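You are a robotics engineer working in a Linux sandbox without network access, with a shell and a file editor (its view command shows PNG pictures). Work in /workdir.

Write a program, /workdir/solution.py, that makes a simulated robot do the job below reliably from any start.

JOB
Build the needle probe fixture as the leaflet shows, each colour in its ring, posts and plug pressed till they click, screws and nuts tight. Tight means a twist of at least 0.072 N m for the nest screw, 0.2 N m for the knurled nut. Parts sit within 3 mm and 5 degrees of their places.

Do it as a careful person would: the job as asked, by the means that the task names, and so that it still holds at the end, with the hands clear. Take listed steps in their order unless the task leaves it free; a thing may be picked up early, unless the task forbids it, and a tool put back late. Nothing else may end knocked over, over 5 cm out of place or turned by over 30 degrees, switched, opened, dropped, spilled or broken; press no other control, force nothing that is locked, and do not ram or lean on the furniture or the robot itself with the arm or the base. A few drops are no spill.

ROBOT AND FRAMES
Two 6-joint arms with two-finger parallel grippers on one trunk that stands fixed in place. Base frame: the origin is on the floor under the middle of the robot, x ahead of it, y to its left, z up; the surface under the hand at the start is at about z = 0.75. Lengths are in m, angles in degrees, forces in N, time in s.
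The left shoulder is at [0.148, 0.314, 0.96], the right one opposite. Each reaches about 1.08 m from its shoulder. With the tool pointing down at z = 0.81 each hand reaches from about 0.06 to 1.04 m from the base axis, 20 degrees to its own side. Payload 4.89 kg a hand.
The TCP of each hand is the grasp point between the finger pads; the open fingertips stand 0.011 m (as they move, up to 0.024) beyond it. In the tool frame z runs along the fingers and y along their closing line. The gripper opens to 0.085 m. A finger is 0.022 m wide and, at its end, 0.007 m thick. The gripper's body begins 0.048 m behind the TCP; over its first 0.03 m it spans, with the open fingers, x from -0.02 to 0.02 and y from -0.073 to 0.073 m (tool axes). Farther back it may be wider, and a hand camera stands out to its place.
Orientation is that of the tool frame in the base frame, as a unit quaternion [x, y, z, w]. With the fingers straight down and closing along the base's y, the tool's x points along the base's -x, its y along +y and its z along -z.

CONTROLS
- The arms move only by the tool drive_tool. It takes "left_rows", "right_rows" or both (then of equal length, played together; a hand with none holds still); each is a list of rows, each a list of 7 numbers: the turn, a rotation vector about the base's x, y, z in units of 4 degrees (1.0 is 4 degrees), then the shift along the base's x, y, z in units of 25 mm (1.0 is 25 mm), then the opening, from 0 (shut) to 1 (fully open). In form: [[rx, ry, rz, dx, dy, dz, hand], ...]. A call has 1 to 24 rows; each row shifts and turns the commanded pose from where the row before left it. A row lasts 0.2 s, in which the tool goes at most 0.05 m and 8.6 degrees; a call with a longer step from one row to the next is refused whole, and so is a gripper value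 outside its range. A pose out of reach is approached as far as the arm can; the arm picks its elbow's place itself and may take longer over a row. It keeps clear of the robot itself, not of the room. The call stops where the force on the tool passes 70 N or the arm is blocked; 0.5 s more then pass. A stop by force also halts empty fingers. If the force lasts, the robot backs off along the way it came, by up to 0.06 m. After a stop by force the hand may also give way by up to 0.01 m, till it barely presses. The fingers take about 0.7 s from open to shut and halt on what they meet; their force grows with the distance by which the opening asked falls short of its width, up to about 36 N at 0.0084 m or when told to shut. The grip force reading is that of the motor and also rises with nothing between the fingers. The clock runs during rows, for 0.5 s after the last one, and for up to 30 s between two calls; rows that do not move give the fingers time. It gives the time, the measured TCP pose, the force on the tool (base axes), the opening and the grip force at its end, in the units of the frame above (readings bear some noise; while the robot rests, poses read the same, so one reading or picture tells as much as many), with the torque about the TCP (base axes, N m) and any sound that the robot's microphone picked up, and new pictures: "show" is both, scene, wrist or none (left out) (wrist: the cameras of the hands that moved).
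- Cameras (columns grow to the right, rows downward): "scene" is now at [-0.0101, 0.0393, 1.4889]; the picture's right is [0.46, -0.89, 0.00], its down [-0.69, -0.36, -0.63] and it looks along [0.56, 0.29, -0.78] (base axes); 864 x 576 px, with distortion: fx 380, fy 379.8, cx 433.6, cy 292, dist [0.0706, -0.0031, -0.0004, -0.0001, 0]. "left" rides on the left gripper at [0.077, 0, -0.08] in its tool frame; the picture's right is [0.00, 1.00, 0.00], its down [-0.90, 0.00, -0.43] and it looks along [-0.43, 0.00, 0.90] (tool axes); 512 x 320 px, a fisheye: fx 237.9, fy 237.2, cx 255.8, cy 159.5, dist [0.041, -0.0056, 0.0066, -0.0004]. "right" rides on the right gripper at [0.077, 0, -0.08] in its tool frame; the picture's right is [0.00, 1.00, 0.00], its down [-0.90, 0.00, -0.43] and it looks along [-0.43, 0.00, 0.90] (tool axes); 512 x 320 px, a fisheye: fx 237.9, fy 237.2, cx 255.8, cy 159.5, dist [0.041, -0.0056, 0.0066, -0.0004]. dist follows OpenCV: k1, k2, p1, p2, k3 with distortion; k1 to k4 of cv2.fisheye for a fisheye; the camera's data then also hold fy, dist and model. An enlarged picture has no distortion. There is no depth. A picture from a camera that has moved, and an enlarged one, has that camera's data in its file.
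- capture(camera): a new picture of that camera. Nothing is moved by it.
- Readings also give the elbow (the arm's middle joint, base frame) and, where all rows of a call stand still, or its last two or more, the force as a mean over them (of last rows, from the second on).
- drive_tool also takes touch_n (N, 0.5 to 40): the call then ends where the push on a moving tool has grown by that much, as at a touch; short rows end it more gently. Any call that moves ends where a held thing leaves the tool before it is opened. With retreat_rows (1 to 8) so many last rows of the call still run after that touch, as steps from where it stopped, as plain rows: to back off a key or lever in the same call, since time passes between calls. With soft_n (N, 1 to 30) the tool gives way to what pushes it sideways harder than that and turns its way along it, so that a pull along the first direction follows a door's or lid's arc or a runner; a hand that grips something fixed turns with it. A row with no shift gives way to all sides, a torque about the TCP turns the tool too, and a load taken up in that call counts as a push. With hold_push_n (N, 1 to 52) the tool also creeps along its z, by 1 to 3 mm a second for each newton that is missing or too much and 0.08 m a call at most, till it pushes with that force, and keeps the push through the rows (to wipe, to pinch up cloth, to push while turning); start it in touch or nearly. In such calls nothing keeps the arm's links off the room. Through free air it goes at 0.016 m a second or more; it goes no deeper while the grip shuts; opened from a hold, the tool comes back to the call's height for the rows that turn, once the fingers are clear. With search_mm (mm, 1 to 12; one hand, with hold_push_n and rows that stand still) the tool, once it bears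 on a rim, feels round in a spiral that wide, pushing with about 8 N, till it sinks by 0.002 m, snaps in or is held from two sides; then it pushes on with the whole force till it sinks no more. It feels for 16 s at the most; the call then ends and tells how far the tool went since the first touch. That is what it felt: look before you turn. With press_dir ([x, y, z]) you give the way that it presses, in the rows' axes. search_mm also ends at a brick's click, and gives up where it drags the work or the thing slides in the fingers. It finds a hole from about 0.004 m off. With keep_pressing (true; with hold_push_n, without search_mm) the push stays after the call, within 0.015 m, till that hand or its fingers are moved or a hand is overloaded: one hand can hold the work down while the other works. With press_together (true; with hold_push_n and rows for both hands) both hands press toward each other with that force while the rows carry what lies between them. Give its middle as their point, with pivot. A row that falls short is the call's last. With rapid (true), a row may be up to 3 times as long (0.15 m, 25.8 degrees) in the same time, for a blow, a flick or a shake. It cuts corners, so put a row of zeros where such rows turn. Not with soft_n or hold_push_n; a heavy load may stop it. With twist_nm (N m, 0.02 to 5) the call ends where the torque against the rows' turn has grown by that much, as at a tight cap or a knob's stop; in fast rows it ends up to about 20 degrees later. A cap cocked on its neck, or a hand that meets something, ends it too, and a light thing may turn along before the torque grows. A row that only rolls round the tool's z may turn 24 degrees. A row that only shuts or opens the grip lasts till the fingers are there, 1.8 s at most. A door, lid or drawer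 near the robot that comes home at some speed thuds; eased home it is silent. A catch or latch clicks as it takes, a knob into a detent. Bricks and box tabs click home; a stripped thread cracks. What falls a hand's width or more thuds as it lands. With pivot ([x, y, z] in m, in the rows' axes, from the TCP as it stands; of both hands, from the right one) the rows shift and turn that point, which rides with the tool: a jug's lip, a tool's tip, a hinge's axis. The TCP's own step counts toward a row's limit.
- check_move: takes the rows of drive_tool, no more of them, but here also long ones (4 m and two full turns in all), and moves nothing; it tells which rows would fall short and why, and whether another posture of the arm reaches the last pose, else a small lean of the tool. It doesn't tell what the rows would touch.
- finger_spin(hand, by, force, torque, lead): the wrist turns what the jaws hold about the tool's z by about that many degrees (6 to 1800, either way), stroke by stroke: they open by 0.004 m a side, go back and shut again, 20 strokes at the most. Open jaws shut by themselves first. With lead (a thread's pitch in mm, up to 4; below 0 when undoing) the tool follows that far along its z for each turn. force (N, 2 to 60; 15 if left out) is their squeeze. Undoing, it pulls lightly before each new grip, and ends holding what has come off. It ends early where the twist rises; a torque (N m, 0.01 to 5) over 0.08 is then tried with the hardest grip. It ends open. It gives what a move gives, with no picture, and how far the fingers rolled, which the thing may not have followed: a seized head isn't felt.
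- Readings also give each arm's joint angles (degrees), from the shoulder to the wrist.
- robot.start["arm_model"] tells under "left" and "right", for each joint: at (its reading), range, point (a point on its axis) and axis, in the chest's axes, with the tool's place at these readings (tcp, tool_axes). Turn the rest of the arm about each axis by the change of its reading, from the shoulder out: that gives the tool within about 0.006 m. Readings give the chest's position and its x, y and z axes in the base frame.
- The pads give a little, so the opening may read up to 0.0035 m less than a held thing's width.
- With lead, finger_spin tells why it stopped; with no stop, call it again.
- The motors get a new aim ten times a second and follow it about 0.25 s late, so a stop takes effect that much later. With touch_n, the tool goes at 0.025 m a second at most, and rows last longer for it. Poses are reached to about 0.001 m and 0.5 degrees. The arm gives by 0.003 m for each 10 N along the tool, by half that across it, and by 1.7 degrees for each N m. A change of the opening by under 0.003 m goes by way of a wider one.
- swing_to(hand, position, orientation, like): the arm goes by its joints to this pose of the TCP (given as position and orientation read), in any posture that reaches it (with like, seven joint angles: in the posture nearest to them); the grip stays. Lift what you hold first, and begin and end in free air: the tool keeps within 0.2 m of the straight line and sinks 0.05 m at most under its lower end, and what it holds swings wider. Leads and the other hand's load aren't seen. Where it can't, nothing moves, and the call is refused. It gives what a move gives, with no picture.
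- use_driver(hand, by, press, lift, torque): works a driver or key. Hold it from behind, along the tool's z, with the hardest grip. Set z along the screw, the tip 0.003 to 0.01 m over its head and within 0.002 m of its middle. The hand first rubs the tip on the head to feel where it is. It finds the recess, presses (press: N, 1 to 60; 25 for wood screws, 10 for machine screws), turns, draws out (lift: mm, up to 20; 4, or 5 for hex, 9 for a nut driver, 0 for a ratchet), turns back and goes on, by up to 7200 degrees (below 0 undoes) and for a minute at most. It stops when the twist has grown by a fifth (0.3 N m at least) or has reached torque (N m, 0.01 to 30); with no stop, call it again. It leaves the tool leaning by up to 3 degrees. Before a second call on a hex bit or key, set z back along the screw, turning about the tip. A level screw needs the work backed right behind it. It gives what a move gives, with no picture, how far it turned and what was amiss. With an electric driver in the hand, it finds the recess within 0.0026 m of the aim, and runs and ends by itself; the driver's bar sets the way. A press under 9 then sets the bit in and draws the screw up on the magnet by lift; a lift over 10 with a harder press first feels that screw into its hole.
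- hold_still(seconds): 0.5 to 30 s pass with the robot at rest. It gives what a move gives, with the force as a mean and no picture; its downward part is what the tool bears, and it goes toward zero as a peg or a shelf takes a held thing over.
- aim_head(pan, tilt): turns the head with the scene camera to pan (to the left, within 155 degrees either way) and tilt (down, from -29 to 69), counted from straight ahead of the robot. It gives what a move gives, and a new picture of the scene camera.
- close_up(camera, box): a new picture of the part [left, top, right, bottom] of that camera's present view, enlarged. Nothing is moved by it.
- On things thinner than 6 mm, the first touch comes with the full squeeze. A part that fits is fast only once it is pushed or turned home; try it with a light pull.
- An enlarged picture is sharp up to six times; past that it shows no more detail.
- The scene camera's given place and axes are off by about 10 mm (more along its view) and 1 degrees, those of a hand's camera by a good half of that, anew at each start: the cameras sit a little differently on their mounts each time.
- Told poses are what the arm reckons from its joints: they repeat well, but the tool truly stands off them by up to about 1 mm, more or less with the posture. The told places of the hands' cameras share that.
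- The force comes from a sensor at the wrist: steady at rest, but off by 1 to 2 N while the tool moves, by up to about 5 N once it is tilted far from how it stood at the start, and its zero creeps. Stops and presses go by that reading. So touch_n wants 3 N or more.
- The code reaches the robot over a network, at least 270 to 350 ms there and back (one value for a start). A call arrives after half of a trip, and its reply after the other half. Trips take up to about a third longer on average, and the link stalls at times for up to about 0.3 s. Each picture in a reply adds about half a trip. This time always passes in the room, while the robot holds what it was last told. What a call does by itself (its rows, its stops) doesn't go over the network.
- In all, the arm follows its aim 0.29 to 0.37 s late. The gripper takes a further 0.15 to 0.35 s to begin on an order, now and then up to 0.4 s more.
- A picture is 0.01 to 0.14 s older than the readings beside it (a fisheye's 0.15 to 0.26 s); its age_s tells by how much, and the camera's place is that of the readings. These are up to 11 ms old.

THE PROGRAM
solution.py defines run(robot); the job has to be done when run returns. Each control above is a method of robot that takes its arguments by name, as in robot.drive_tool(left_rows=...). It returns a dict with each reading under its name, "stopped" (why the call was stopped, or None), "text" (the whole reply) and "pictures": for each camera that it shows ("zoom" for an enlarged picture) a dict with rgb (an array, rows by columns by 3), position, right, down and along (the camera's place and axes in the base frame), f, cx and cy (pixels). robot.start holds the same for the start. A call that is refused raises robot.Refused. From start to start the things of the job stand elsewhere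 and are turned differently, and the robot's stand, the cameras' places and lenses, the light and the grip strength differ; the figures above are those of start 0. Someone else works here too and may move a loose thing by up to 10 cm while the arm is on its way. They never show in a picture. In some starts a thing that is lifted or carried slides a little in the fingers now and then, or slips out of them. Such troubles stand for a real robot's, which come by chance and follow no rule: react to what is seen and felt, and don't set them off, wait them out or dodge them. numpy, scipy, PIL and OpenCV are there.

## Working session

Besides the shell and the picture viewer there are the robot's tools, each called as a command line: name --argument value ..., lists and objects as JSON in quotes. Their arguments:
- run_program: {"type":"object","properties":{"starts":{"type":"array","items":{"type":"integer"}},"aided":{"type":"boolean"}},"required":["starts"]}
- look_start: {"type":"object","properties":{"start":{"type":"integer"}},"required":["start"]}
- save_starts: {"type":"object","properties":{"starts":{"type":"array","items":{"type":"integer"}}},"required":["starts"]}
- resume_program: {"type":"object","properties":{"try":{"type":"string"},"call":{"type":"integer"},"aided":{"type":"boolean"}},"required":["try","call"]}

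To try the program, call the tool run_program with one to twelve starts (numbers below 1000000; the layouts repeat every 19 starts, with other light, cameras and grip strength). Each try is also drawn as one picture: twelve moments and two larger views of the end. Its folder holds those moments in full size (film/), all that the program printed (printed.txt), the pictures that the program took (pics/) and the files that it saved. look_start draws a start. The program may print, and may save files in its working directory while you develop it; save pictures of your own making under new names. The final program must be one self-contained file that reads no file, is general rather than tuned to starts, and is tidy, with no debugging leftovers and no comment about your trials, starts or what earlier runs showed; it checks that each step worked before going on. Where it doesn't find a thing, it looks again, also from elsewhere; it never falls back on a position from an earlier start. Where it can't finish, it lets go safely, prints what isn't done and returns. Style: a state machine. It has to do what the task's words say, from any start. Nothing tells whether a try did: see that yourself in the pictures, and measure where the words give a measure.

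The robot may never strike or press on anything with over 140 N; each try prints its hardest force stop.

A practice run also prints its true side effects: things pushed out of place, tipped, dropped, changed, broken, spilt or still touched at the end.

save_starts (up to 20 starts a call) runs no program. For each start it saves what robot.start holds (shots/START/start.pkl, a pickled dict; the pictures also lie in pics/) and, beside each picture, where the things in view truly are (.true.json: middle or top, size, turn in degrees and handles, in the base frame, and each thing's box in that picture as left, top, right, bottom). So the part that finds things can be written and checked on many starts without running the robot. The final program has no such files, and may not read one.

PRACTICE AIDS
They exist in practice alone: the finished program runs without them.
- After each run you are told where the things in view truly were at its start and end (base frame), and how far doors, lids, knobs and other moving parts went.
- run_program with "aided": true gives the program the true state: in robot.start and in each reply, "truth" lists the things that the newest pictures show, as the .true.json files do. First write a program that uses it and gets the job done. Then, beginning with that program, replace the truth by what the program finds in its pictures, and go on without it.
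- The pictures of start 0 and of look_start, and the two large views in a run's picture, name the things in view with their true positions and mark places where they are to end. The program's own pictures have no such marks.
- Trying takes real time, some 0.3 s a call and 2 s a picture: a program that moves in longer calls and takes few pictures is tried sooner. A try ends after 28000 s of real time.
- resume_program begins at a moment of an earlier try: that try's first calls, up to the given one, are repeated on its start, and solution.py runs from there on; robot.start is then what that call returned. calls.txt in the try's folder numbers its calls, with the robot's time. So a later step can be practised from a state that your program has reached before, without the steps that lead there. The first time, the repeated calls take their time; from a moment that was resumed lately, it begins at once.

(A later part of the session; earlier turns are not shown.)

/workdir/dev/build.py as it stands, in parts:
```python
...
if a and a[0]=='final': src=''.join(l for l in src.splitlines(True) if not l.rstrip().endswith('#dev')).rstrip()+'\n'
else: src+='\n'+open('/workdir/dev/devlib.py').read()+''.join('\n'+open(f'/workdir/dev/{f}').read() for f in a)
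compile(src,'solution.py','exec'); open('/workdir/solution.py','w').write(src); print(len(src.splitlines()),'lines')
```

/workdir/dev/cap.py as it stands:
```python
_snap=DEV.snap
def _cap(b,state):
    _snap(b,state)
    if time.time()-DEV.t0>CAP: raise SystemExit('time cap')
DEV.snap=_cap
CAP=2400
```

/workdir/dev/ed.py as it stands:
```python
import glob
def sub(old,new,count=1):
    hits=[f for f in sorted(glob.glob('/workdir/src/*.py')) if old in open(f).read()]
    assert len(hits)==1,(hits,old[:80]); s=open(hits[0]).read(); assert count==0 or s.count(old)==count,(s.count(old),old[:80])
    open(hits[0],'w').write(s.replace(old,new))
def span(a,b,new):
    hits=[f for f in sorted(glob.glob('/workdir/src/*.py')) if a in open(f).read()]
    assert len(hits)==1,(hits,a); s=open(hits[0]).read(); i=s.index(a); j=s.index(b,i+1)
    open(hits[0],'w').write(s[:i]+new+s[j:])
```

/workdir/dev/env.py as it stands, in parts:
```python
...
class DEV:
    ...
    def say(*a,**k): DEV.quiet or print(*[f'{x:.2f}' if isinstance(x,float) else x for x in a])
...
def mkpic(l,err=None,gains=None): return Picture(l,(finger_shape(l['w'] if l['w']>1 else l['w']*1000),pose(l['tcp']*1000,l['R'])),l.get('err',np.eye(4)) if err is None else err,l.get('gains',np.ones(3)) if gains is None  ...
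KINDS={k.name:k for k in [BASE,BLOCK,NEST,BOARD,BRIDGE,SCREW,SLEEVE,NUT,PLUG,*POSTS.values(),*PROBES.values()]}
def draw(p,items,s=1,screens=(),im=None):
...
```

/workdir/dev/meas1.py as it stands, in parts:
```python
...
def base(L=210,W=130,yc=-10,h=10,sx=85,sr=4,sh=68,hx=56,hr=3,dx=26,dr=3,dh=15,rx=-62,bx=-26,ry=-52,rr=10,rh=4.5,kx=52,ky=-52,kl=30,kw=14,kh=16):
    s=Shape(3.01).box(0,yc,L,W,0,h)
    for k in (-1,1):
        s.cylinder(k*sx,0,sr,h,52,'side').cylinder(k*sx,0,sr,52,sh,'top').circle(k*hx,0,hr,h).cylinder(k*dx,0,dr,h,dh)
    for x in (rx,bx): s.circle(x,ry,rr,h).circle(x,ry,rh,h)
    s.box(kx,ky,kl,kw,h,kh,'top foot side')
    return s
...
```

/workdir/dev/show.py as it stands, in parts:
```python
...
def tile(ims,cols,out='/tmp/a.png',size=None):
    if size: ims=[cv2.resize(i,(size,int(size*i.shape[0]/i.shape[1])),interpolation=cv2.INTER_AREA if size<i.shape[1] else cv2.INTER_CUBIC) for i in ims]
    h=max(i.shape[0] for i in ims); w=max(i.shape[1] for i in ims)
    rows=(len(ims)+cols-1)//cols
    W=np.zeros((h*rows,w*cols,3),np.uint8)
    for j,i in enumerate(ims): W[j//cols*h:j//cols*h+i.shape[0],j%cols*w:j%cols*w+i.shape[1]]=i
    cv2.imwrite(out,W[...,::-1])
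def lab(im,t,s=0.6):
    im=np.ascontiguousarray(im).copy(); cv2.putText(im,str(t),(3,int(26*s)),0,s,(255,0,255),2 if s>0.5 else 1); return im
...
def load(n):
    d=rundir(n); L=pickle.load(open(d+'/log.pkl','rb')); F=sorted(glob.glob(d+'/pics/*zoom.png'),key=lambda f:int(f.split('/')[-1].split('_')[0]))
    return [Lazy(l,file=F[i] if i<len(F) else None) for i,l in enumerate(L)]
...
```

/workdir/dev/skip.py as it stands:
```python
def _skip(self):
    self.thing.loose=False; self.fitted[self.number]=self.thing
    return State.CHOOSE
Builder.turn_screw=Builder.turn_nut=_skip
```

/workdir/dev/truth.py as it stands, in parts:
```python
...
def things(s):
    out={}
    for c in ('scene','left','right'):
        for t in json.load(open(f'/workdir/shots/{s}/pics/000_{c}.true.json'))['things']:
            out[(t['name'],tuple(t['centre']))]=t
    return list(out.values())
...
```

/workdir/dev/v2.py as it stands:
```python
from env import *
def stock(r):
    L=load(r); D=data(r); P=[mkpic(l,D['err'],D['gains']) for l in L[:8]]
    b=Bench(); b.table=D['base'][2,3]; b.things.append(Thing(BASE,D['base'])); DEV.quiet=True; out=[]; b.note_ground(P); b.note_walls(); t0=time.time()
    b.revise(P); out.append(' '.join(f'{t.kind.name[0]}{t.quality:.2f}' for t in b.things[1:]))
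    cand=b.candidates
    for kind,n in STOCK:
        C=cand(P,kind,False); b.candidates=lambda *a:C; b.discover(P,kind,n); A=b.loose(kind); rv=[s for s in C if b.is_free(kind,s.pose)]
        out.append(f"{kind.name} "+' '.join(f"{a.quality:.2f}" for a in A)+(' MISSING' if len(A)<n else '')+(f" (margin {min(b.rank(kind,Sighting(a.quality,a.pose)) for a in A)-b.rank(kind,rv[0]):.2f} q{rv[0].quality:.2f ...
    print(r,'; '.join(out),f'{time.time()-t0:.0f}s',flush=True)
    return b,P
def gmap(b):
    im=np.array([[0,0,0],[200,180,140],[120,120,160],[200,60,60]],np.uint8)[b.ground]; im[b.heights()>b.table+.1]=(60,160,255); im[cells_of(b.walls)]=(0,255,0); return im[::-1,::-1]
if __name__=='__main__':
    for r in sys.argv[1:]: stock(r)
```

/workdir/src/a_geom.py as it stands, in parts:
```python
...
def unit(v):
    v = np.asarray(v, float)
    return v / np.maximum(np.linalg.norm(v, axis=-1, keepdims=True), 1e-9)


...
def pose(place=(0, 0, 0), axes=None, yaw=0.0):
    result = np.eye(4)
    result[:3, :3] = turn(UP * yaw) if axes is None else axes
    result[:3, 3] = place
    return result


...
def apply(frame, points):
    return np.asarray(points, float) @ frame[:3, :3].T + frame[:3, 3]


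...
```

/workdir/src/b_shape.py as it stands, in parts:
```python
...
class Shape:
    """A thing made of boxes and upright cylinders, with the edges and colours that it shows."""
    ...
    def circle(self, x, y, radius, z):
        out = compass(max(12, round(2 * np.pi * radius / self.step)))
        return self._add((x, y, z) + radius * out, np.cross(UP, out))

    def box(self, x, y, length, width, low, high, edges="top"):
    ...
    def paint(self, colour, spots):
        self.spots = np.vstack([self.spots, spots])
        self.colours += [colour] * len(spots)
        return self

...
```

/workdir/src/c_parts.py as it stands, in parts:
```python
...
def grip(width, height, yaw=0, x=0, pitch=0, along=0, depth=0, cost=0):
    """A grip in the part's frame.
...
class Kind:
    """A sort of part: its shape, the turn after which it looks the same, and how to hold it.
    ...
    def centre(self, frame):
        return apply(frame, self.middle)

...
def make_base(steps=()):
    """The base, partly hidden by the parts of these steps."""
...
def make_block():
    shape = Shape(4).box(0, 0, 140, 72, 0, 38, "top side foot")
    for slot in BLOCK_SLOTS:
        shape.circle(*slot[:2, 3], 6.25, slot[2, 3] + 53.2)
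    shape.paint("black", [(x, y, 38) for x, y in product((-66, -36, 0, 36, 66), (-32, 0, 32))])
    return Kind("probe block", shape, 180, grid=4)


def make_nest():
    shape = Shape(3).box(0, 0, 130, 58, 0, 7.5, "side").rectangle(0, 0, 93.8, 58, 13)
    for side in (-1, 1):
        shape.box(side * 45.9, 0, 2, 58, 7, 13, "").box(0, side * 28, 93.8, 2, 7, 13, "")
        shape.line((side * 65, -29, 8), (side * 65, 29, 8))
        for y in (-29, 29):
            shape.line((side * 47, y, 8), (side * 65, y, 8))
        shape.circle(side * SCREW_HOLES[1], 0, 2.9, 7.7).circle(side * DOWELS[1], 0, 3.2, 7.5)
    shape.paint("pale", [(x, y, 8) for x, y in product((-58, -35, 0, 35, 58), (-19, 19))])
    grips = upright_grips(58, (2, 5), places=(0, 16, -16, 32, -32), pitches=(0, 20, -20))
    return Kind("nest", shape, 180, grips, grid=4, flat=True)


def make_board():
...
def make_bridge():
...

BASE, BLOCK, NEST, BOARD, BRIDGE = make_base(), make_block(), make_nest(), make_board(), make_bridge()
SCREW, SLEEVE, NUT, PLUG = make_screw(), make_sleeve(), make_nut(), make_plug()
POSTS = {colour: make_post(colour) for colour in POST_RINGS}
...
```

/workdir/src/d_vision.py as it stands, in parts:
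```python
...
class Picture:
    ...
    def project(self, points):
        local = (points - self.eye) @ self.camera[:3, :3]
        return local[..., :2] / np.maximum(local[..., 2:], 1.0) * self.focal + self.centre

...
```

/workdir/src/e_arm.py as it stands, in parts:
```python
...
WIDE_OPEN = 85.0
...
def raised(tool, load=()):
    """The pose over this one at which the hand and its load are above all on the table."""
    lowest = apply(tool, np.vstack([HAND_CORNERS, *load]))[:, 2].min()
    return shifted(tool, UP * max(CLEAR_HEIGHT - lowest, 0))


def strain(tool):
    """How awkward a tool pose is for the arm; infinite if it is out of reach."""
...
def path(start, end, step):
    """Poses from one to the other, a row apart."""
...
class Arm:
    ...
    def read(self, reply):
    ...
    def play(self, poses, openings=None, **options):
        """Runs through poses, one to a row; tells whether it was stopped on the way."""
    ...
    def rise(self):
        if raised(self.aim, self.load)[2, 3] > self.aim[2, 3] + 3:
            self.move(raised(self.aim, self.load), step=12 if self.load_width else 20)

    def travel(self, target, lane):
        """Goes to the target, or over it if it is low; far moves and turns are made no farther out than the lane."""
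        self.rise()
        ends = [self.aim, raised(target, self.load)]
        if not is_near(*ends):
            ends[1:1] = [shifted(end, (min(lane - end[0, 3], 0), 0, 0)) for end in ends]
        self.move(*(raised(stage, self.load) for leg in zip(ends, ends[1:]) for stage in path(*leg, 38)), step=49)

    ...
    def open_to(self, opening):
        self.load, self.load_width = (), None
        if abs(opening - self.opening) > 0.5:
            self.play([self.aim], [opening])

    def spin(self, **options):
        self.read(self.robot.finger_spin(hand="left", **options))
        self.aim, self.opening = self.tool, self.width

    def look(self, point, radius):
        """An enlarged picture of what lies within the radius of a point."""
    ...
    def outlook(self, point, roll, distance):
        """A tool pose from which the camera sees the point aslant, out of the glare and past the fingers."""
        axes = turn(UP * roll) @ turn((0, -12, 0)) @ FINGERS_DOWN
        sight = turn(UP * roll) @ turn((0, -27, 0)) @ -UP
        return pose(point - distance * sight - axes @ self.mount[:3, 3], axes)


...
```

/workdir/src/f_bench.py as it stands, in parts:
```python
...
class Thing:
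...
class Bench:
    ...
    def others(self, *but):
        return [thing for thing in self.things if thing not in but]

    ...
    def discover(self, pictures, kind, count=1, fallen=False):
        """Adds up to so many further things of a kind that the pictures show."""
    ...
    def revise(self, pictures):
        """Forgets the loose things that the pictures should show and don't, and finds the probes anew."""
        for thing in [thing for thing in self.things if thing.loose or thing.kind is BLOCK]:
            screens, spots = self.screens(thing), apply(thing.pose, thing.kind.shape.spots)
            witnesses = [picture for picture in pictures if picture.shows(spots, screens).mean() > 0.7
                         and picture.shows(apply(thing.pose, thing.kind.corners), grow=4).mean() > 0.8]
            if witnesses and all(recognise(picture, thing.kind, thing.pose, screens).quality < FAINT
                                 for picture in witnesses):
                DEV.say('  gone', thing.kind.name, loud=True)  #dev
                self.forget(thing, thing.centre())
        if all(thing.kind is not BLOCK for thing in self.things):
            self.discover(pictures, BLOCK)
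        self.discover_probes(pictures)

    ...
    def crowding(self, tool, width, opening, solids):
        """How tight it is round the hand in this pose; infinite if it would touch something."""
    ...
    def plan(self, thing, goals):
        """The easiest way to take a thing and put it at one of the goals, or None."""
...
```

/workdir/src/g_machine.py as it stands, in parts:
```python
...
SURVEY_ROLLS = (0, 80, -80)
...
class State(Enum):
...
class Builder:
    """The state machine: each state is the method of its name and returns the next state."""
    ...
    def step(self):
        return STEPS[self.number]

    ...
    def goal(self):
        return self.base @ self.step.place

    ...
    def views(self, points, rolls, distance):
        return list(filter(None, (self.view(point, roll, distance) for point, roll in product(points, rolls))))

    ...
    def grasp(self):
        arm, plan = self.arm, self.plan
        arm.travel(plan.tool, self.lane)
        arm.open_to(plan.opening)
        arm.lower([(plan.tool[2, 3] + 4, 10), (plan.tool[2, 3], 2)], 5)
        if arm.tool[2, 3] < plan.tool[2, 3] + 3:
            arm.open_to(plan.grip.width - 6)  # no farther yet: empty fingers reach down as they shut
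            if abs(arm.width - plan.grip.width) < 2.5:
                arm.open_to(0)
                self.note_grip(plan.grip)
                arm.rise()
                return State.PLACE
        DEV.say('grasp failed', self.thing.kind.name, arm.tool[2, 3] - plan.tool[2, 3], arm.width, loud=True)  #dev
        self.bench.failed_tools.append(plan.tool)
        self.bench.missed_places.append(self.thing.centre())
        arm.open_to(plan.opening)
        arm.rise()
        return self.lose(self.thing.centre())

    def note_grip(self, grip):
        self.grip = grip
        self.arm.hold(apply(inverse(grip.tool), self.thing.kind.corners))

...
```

View /tmp/a.png

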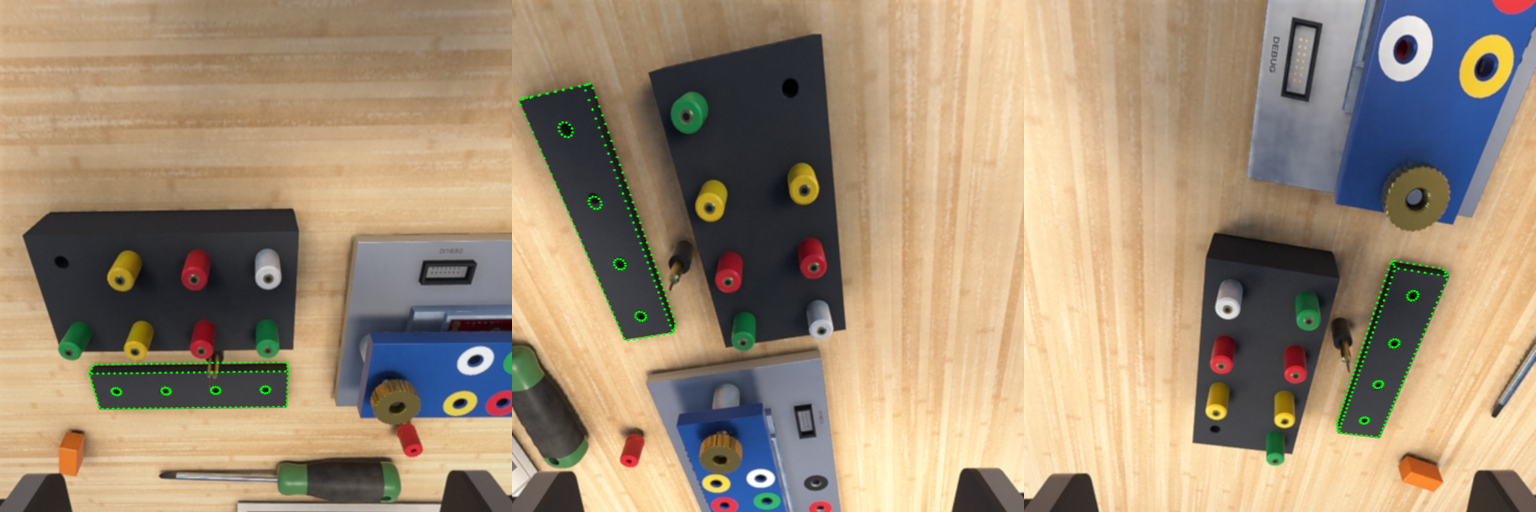

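```bash
cd /workdir/dev; python3 - <<'E'
from ed import *
sub('''def make_nest():''','''def make_rack():
    shape = Shape(4).box(0, 0, 139.7, 33.3, 0, 11.1, "top side foot")
    for x in (-54, -18, 18, 54):
        shape.circle(x, 0, 3.3, 11.1)
    shape.paint("black", [(x, y, 11.1) for x, y in product((-66, -36, 0, 36, 66), (-11, 11))])
    return Kind("rack", shape, 180, grid=4)


def make_nest():''')
sub('''BASE, BLOCK, NEST, BOARD, BRIDGE = make_base(), make_block(), make_nest(), make_board(), make_bridge()
''','''BASE, BLOCK, RACK = make_base(), make_block(), make_rack()
NEST, BOARD, BRIDGE = make_nest(), make_board(), make_bridge()
''')
sub('''if thing.loose or thing.kind is BLOCK]:''','''if thing.loose or thing.kind in (BLOCK, RACK)]:''')
sub('''        if all(thing.kind is not BLOCK for thing in self.things):
            self.discover(pictures, BLOCK)
''','''        for kind in (BLOCK, RACK):
            if all(thing.kind is not kind for thing in self.things):
                self.discover(pictures, kind)
''')
sub('''        if arm.tool[2, 3] < plan.tool[2, 3] + 3:
            arm.open_to(plan.grip.width - 6)  # no farther yet: empty fingers reach down as they shut
            if abs(arm.width - plan.grip.width) < 2.5:
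                arm.open_to(0)
                self.note_grip(plan.grip)
                arm.rise()
                return State.PLACE
''','''        if arm.tool[2, 3] < plan.tool[2, 3] + 3 and arm.shut_on(plan.grip.width):
            self.note_grip(plan.grip)
            arm.rise()
            return State.PLACE
''')
sub('''    def spin(self, **options):''','''    def shut_on(self, width):
        """Shuts the fingers on a thing of this width; tells whether it is there."""
        if width > 20:
            self.open_to(width - 6)  # no farther yet: empty fingers reach down as they shut
        if self.width > width - 2.5:
            self.open_to(0)
        return abs(self.width - width) < 2.5

    def spin(self, **options):''')
for f in ('env.py','devlib.py'):
    s=open(f).read().replace('[BASE,BLOCK,NEST','[BASE,BLOCK,RACK,NEST'); open(f,'w').write(s)
E
cat > collect.py <<'E'
# practice only: lets go of parts on the way and photographs where they come to rest
TN={'sleeve':'spacer sleeve','nut':'knurled nut','screw':'nest screw','red post':'red binding post','black post':'black binding post'}
def let_fall(b,rng):
    arm=b.arm; P=[arm.aim]*2+path(arm.aim,raised(b.plan.goal@b.grip.tool,arm.load),30)+[]; n=int(rng.uniform(0,1)*max(len(P)-4,1))
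    P=(P+[P[-1]]*3)[:n+7]; w=arm.width+4; arm.load,arm.load_width=(),None
    arm.play(P,[0]*n+[w]*(len(P)-n)); DEV.say('DROP',b.thing.kind.name,'from',b.thing.centre(),'row',P[n][:3,3],'hand',arm.tool[:3,3])
def skip_step(b):
    b.fitted[b.number]=t=Thing(SCREW,b.base@pose((0,0,-30))); t.loose=False; b.bench.things.append(t); return State.CHOOSE
def record(b,used=[]):
    arm=b.arm; k=b.thing.kind; d=(b.thing.centre()-arm.tool[:3,3])*(1,1,0); at=np.r_[(arm.tool[:3,3]+unit(d)*min(np.linalg.norm(d),70))[:2],b.bench.table+10]
    b.bench.things=b.bench.others(b.thing); DEV.tag='WIDE '+k.name; n=len(DEV.log); b.views([at],SURVEY_ROLLS,290)
    name=TN.get(k.name,k.name.replace(' probe',' needle probe'))
    known=[apply(t.pose,t.kind.corners.mean(0)) for t in b.bench.things if t.kind is k]+used
    ts=[t for l in DEV.log[n:] for t in l['truth'] if (t['name']==name or k is PLUG and 'plug' in t['name']) and all(np.linalg.norm(np.array(t['centre'])*1000-c)>6 for c in known)]
    DEV.say('FELL',k.name,'look',at[:2],ts and (ts[-1]['centre'],ts[-1]['tilt']),loud=True)
    if ts:
        c=np.array(ts[-1]['centre'])*1000; used.append(c); DEV.tag='NEAR '+k.name
        for roll in SURVEY_ROLLS:
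            tool=arm.outlook(c,roll,210)
            if strain(tool)<np.inf and b.bench.crowding(tool,0,WIDE_OPEN,b.bench.walls)<np.inf: arm.travel(tool,b.lane); arm.look(c,k.radius+20)
        for l in DEV.log[n:]: l['fell']=ts[-1]
    return skip_step(b)
_place,_recover=Builder.place,Builder.recover
def _drop_place(b):
    h=int(b.robot.start['left_position'][0]*1e4)+int(b.robot.start['pictures']['scene']['f']*100)
    if not b.aside and b.number in (1,2,8,9,11,12,14,16,17,18,19):
        let_fall(b,np.random.default_rng(h+b.number)); return record(b)
    return _place(b)
Builder.place=_drop_place
Builder.recover=lambda b: record(b) if not b.arm.load_width and b.thing in b.bench.things and not b.thing.kind.flat and b.thing.kind is not SLEEVE else _recover(b)
_search=Builder.search
Builder.search=lambda b: _search(b) if b.step.kind.flat or b.step.kind is SLEEVE else skip_step(b)
Builder.review=lambda b: State.END
E
sed -i 's/^CAP=.*/CAP=1700/' cap.py; python3 build.py skip.py collect.py cap.py; python3 v2.py 21_86 21_107 18_3 18_18 | cut -c1-420
```

```text
1882 lines
21_86 p0.76 r0.82 g0.72 b0.48 y0.71 y0.75 r0.72 r0.72 g0.69 w0.78; bridge 0.86; nest 0.89 (margin 0.62 q0.35); board 0.80; plug 0.72; nut 0.72 0.66; red post 0.77; black post 0.74 (margin 0.43 q0.37); sleeve 0.81 0.77 (margin 0.43 q0.43); screw 0.58 0.57 (margin 0.20 q0.49) 42s
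21_107 p0.67 r0.75 g0.66 b0.45 y0.71 y0.72 r0.71 r0.66 g0.67 w0.73; bridge 0.80; nest 0.85 (margin 0.57 q0.28); board 0.69; plug 0.75; nut 0.73 0.66; red post 0.75; black post 0.78 (margin 0.42 q0.41); sleeve 0.81 0.67 (margin 0.41 q0.33); screw 0.56 0.56 (margin 0.18 q0.46) 42s
18_3 p0.75 r0.76 g0.74 b0.44 y0.74 y0.74 r0.74 r0.71 g0.72 w0.76; bridge 0.80; nest 0.89 (margin 0.55 q0.36); board 0.81; plug 0.69; nut 0.73 0.72 (margin 0.53 q0.28); red post 0.83; black post 0.83 (margin 0.44 q0.44); sleeve 0.82 0.78 (margin 0.46 q0.38); screw 0.60 0.55 (margin 0.14 q0.42) 39s
18_18 p0.76 r0.77 g0.74 b0.47 y0.75 y0.77 r0.73 r0.72 g0.73 w0.78; bridge 0.82 (margin 0.21 q0.63); nest 0.90 (margin 0.63 q0.33); board 0.83; plug 0.67; nut 0.80 0.69 (margin 0.51 q0.28); red post 0.79; black post 0.77 (margin 0.39 q0.43); sleeve 0.80 0.79 (margin 0.51 q0.34); screw 0.63 0.58 (margin 0.21 q0.47) 33s
```

run_program --starts '[86,129,149,169]' --aided true

```text
start 86: the program ran to its end; ended at 964 s after 402 calls; force stops 0; side effects: none; picture: runs/022_start86/film.png
truly, at the start (base frame, m): board nest middle [0.479, 0.412, 0.756], turned 141.0 degrees; target board middle [0.52, 0.515, 0.758], turned -148.0 degrees; probe bridge middle [0.804, 0.661, 0.764], turned 24.0 degrees; red needle probe middle [0.643, 0.166, 0.783], turned -89.0 degrees; yellow needle probe middle [0.602, 0.129, 0.783], turned -89.0 degrees; green needle probe middle [0.644, 0.094, 0.783], turned -89.0 degrees; white needle probe middle [0.6, 0.201, 0.783], turned -89.0 degrees; black needle probe middle [0.602, 0.093, 0.783], turned -89.0 degrees; green needle probe middle [0.642, 0.202, 0.783], turned -89.0 degrees; red needle probe middle [0.601, 0.165, 0.783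], turned -89.0 degrees; yellow needle probe middle [0.644, 0.13, 0.783], turned -89.0 degrees; spacer sleeve middle [0.816, 0.32, 0.765], turned 138.0 degrees; spacer sleeve middle [0.775, 0.346, 0.765], turned -151.0 degrees; nest screw middle [0.543, 0.263, 0.758], turned -20.0 degrees; knurled nut middle [0.764, -0.007, 0.757], turned -173.0 degrees; knurled nut middle [0.568, 0.014, 0.757], turned -147.0 degrees
truly, at the end (base frame, m): board nest middle [0.68, 0.35, 0.769], turned 90.0 degrees; target board middle [0.681, 0.35, 0.779], turned -90.0 degrees; probe bridge middle [0.68, 0.35, 0.799], turned -90.0 degrees; red needle probe middle [0.643, 0.166, 0.783], turned -88.0 degrees; yellow needle probe middle [0.619, 0.185, 0.794], turned -18.0 degrees; green needle probe middle [0.696, 0.363, 0.8], turned -45.0 degrees; white needle probe middle [0.644, 0.312, 0.782], turned -164.0 degrees; black needle probe middle [0.641, 0.324, 0.769], turned 0.0 degrees; green needle probe middle [0.664, 0.337, 0.8], turned -91.0 degrees; red needle probe middle [0.664, 0.388, 0.8], turned -45.0 degrees; yellow needle probe middle [0.644, 0.13, 0.783], turned -88.0 degrees; spacer sleeve middle [0.68, 0.264, 0.778], turned 137.0 degrees; spacer sleeve middle [0.68, 0.434, 0.778], turned -151.0 degrees; nest screw middle [0.596, 0.275, 0.758], turned -78.0 degrees; knurled nut middle [0.711, 0.164, 0.767], turned 163.0 degrees; knurled nut middle [0.68, 0.435, 0.819], turned -145.0 degrees
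The fixture is built.
73 cal [ 4.7  6.3  1.8 -0.8  0.3 -0.4] [680.6 349.9 749.9] -89.93 0.07
73 stock 23
178 FELL screw look [737.1 184.3] ([0.752, 0.125, 0.753], 78)
236 FELL screw look [563.7 267.6] ([0.596, 0.275, 0.758], 180)
477 FELL nut look [700.8 198.6] ([0.711, 0.164, 0.767], 0)
528 FELL black probe look [666.7 295.5] ([0.641, 0.323, 0.769], 90)
613 FELL red probe look [675.9 271. ] ([0.643, 0.166, 0.783], 0)
664 FELL yellow probe look [669.7 217.8] ([0.644, 0.13, 0.783], 0)
749 FELL yellow probe look [633.1 243.4] ([0.62, 0.185, 0.794], 90)
834 FELL white probe look [622.6 239.7] ([0.644, 0.312, 0.782], 100)
887 FELL plug look [573.4 158.6] []
922 FELL black post look [722.9 405.8] []
960 FELL red post look [638.6 342.5] []
sim 964 real 1333 cpu 93

start 129: the program ran to its end; ended at 924 s after 389 calls; force stops 0; side effects: none; picture: runs/022_start129/film.png
truly, at the start (base frame, m): board nest middle [0.587, 0.573, 0.756], turned -105.0 degrees; target board middle [0.658, 0.796, 0.758], turned 57.0 degrees; probe bridge middle [0.455, 0.579, 0.756], turned -99.0 degrees; red needle probe middle [0.669, 0.165, 0.783], turned -91.0 degrees; yellow needle probe middle [0.626, 0.13, 0.783], turned -91.0 degrees; green needle probe middle [0.667, 0.093, 0.783], turned -91.0 degrees; white needle probe middle [0.628, 0.202, 0.783], turned -91.0 degrees; black needle probe middle [0.625, 0.094, 0.783], turned -91.0 degrees; green needle probe middle [0.67, 0.201, 0.783], turned -91.0 degrees; red needle probe middle [0.627, 0.166, 0.783], turned -91.0 degrees; yellow needle probe middle [0.668, 0.129, 0.783], turned -91.0 degrees; spacer sleeve middle [0.485, 0.351, 0.765], turned 58.0 degrees; spacer sleeve middle [0.823, 0.497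, 0.765], turned -16.0 degrees; nest screw middle [0.793, 0.39, 0.758], turned 69.0 degrees; nest screw middle [0.466, 0.083, 0.758], turned 27.0 degrees; knurled nut middle [0.747, -0.048, 0.757], turned -83.0 degrees
truly, at the end (base frame, m): board nest middle [0.68, 0.35, 0.769], turned -90.0 degrees; target board middle [0.68, 0.349, 0.779], turned -90.0 degrees; probe bridge middle [0.679, 0.35, 0.799], turned -90.0 degrees; red needle probe middle [0.642, 0.224, 0.756], turned 99.0 degrees; yellow needle probe middle [0.625, 0.13, 0.783], turned -92.0 degrees; green needle probe middle [0.696, 0.363, 0.8], turned -135.0 degrees; white needle probe middle [0.627, 0.202, 0.783], turned -90.0 degrees; black needle probe middle [0.625, 0.094, 0.783], turned -91.0 degrees; green needle probe middle [0.663, 0.336, 0.8], turned -90.0 degrees; red needle probe middle [0.664, 0.389, 0.8], turned -135.0 degrees; yellow needle probe middle [0.761, 0.286, 0.756], turned -165.0 degrees; spacer sleeve middle [0.68, 0.434, 0.778], turned 57.0 degrees; spacer sleeve middle [0.68, 0.265, 0.778], turned -16.0 degrees; nest screw middle [0.523, 0.174, 0.758], turned 55.0 degrees; knurled nut middle [0.68, 0.435, 0.819], turned -91.0 degrees; knurled nut middle [0.477, -0.082, 0.757], turned -161.0 degrees
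The fixture is built.
70 cal [-0.9 -1.3  7.6 -0.4  0.2  0.2] [679.4 349.8 749.7] -90.01 0.23
70 stock 23
154 grasp failed screw -0.23 0.00
196 FELL screw look [579.3 255. ] ([0.523, 0.174, 0.758], 0)
244   seat board 3.65
354   base 0.25 [0.4 0.3 0.  0.  0.  0.1]
358   base 0.00 [0. 0. 0. 0. 0. 0.]
366   base 0.00 [0. 0. 0. 0. 0. 0.]
456 FELL nut look [527.8   5.9] []
462   seen 0.36 [-1.4  0.5  0.   0.   0.   0. ]
491 FELL black probe look [640.2 159.6] ([0.625, 0.094, 0.783], 0)
576 FELL red probe look [684.1 267.4] ([0.642, 0.224, 0.756], 90)
626 FELL yellow probe look [684.3 241.6] ([0.761, 0.286, 0.756], 90)
712 FELL yellow probe look [637.5 207.3] ([0.626, 0.131, 0.783], 0)
794 FELL white probe look [626.5 202.2] ([0.627, 0.202, 0.783], 0)
848 FELL plug look [520. 232.] []
883 FELL black post look [676.4 138.3] []
920 FELL red post look [636.9 342. ] []
sim 924 real 1305 cpu 84

start 149: the program ran to its end; ended at 967 s after 403 calls; force stops 0; side effects: none; picture: runs/022_start149/film.png
truly, at the start (base frame, m): board nest middle [0.52, 0.274, 0.756], turned 114.0 degrees; target board middle [0.473, 0.672, 0.764], turned -176.0 degrees; probe bridge middle [0.505, 0.525, 0.756], turned 6.0 degrees; red needle probe middle [0.651, 0.158, 0.783], turned -90.0 degrees; yellow needle probe middle [0.609, 0.122, 0.783], turned -90.0 degrees; green needle probe middle [0.651, 0.086, 0.783], turned -90.0 degrees; white needle probe middle [0.609, 0.194, 0.783], turned -90.0 degrees; black needle probe middle [0.609, 0.086, 0.783], turned -90.0 degrees; green needle probe middle [0.651, 0.194, 0.783], turned -90.0 degrees; red needle probe middle [0.609, 0.158, 0.783], turned -90.0 degrees; yellow needle probe middle [0.651, 0.122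, 0.783], turned -90.0 degrees; spacer sleeve middle [0.795, 0.531, 0.765], turned -87.0 degrees; spacer sleeve middle [0.82, 0.406, 0.765], turned 55.0 degrees; nest screw middle [0.621, -0.033, 0.758], turned 66.0 degrees; nest screw middle [0.725, -0.006, 0.758], turned -29.0 degrees; knurled nut middle [0.89, 0.026, 0.757], turned 84.0 degrees
truly, at the end (base frame, m): board nest middle [0.68, 0.35, 0.769], turned -90.0 degrees; target board middle [0.68, 0.35, 0.779], turned -90.0 degrees; probe bridge middle [0.68, 0.349, 0.799], turned -90.0 degrees; red needle probe middle [0.677, 0.298, 0.811], turned 147.0 degrees; yellow needle probe middle [0.609, 0.122, 0.783], turned -88.0 degrees; green needle probe middle [0.696, 0.362, 0.8], turned -135.0 degrees; white needle probe middle [0.609, 0.194, 0.783], turned -91.0 degrees; black needle probe middle [0.677, 0.216, 0.756], turned -78.0 degrees; green needle probe middle [0.664, 0.337, 0.8], turned -90.0 degrees; red needle probe middle [0.664, 0.388, 0.8], turned -135.0 degrees; yellow needle probe middle [0.696, 0.205, 0.766], turned -97.0 degrees; spacer sleeve middle [0.68, 0.264, 0.778], turned -88.0 degrees; spacer sleeve middle [0.679, 0.435, 0.778], turned 55.0 degrees; nest screw middle [0.658, 0.178, 0.791], turned 122.0 degrees; nest screw middle [0.706, 0.104, 0.764], turned -128.0 degrees; knurled nut middle [0.68, 0.435, 0.819], turned 90.0 degrees
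The fixture is built.
70 cal [-0.2  0.7 11.7  0.1 -0.2  0.6] [679.4 349.4 749.8] -90.06 0.10
70 stock 23
180 FELL screw look [662.8 277.8] ([0.658, 0.178, 0.791], 78)
236 FELL screw look [699.3 160.2] ([0.706, 0.104, 0.764], 78)
391   base 0.38 [ 0.9 -5.2  0.   0.   0.  -4.3]
396   base 0.08 [154.1  21.7   0.    0.    0.   56.7]
405   base 0.08 [-173.7  -79.     0.    -0.    -0.  -116.6]
496 FELL nut look [581.9 187. ] []
531 FELL black probe look [668.2 293.1] ([0.677, 0.216, 0.756], 90)
618 FELL red probe look [678.7 268.4] ([0.677, 0.298, 0.811], 90)
668 FELL yellow probe look [679.7 242.8] ([0.696, 0.205, 0.766], 89)
754 FELL yellow probe look [630.  213.2] ([0.609, 0.122, 0.783], 0)
835 FELL white probe look [609.1 193.3] ([0.609, 0.194, 0.783], 0)
892 FELL plug look [704.6 168.1] []
928 FELL black post look [630.9 445.1] []
963 FELL red post look [683.  368.3] []
sim 967 real 1345 cpu 92

start 169: the program ran to its end; ended at 993 s after 418 calls; force stops 0; side effects: none; picture: runs/022_start169/film.png
truly, at the start (base frame, m): board nest middle [0.538, 0.456, 0.756], turned -7.0 degrees; target board middle [0.587, 0.675, 0.758], turned 8.0 degrees; probe bridge middle [0.881, 0.642, 0.764], turned 24.0 degrees; red needle probe middle [0.701, 0.158, 0.783], turned -90.0 degrees; yellow needle probe middle [0.659, 0.122, 0.783], turned -90.0 degrees; green needle probe middle [0.701, 0.086, 0.783], turned -90.0 degrees; white needle probe middle [0.659, 0.194, 0.783], turned -90.0 degrees; black needle probe middle [0.659, 0.086, 0.783], turned -90.0 degrees; green needle probe middle [0.701, 0.194, 0.783], turned -90.0 degrees; red needle probe middle [0.659, 0.158, 0.783], turned -90.0 degrees; yellow needle probe middle [0.701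, 0.122, 0.783], turned -90.0 degrees; spacer sleeve middle [0.623, 0.353, 0.765], turned -110.0 degrees; spacer sleeve middle [0.706, 0.545, 0.765], turned 32.0 degrees; knurled nut middle [0.565, 0.126, 0.757], turned 8.0 degrees; knurled nut middle [0.548, 0.315, 0.757], turned 92.0 degrees; red binding post middle [0.875, 0.356, 0.765], turned 57.0 degrees
truly, at the end (base frame, m): board nest middle [0.73, 0.35, 0.769], turned -90.0 degrees; target board middle [0.73, 0.35, 0.779], turned -90.0 degrees; probe bridge middle [0.73, 0.35, 0.799], turned -90.0 degrees; red needle probe middle [0.747, 0.152, 0.756], turned 0.0 degrees; yellow needle probe middle [0.659, 0.121, 0.783], turned -91.0 degrees; green needle probe middle [0.746, 0.363, 0.8], turned -135.0 degrees; white needle probe middle [0.591, 0.403, 0.756], turned -18.0 degrees; black needle probe middle [0.696, 0.225, 0.756], turned -93.0 degrees; green needle probe middle [0.714, 0.337, 0.8], turned -92.0 degrees; red needle probe middle [0.713, 0.389, 0.8], turned -135.0 degrees; yellow needle probe middle [0.767, 0.235, 0.756], turned 93.0 degrees; spacer sleeve middle [0.73, 0.265, 0.778], turned -109.0 degrees; spacer sleeve middle [0.729, 0.435, 0.778], turned 33.0 degrees; nest screw middle [0.798, 0.378, 0.753], turned -96.0 degrees; knurled nut middle [0.583, 0.14, 0.757], turned -22.0 degrees; knurled nut middle [0.729, 0.435, 0.819], turned 91.0 degrees
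The fixture is built.
67 cal [ 0.5  0.4  4.8 -0.3  0.5 -0.7] [729.9 349.3 749.8] -89.97 0.14
67 stock 23
111 grasp failed nest 2.97 52.40
128 found nest [473.3 481.2 757.9] 0.22
221 FELL screw look [813.8 363.7] ([0.798, 0.378, 0.753], 78)
277 FELL screw look [741.9  42.8] ([0.746, -0.023, 0.758], 0)
511 FELL nut look [655.8 201.8] ([0.583, 0.14, 0.757], 0)
562 FELL black probe look [727.2 321.1] ([0.696, 0.225, 0.756], 90)
645 FELL red probe look [710.9 196.4] ([0.747, 0.152, 0.756], 90)
694 FELL yellow probe look [730.  242.9] ([0.767, 0.24, 0.756], 90)
779 FELL yellow probe look [674.8 186.5] ([0.659, 0.121, 0.783], 0)
862 FELL white probe look [684.5 247.3] ([0.591, 0.403, 0.756], 90)
915 FELL plug look [587.1 258.1] []
954 FELL black post look [747.2 273.8] []
988 FELL red post look [800.5 377. ] []
sim 992 real 1376 cpu 113
```

```bash
cd /workdir/dev
python3 - <<'E'
from env import *
ims=[]
for r in ('22_86','22_129','22_149','22_169'):
    L=load(r)
    for i,l in enumerate(L):
        if l['tag'].startswith('WIDE') and not L[i-1]['tag'].startswith('WIDE'):
            f=l.get('fell')
            if f and f['tilt']==0 and 'probe' in f['name']: continue
            j=i+1 if f and L[i+1]['tag'][0]=='W' else i
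            p=mkpic(L[j]); im=p.rgb.copy()
            if f:
                c=p.project(np.array(f['centre'])*1000); c=np.clip(c,110,402).astype(int); im=im[c[1]-110:c[1]+110,c[0]-110:c[0]+110]
            ims.append(lab(cv2.resize(im,(256,256),interpolation=cv2.INTER_AREA),f"{r[3:]} {j} {l['tag'][5:]}",.45))
tile(ims,7)
E
```

```text
(no output)
```

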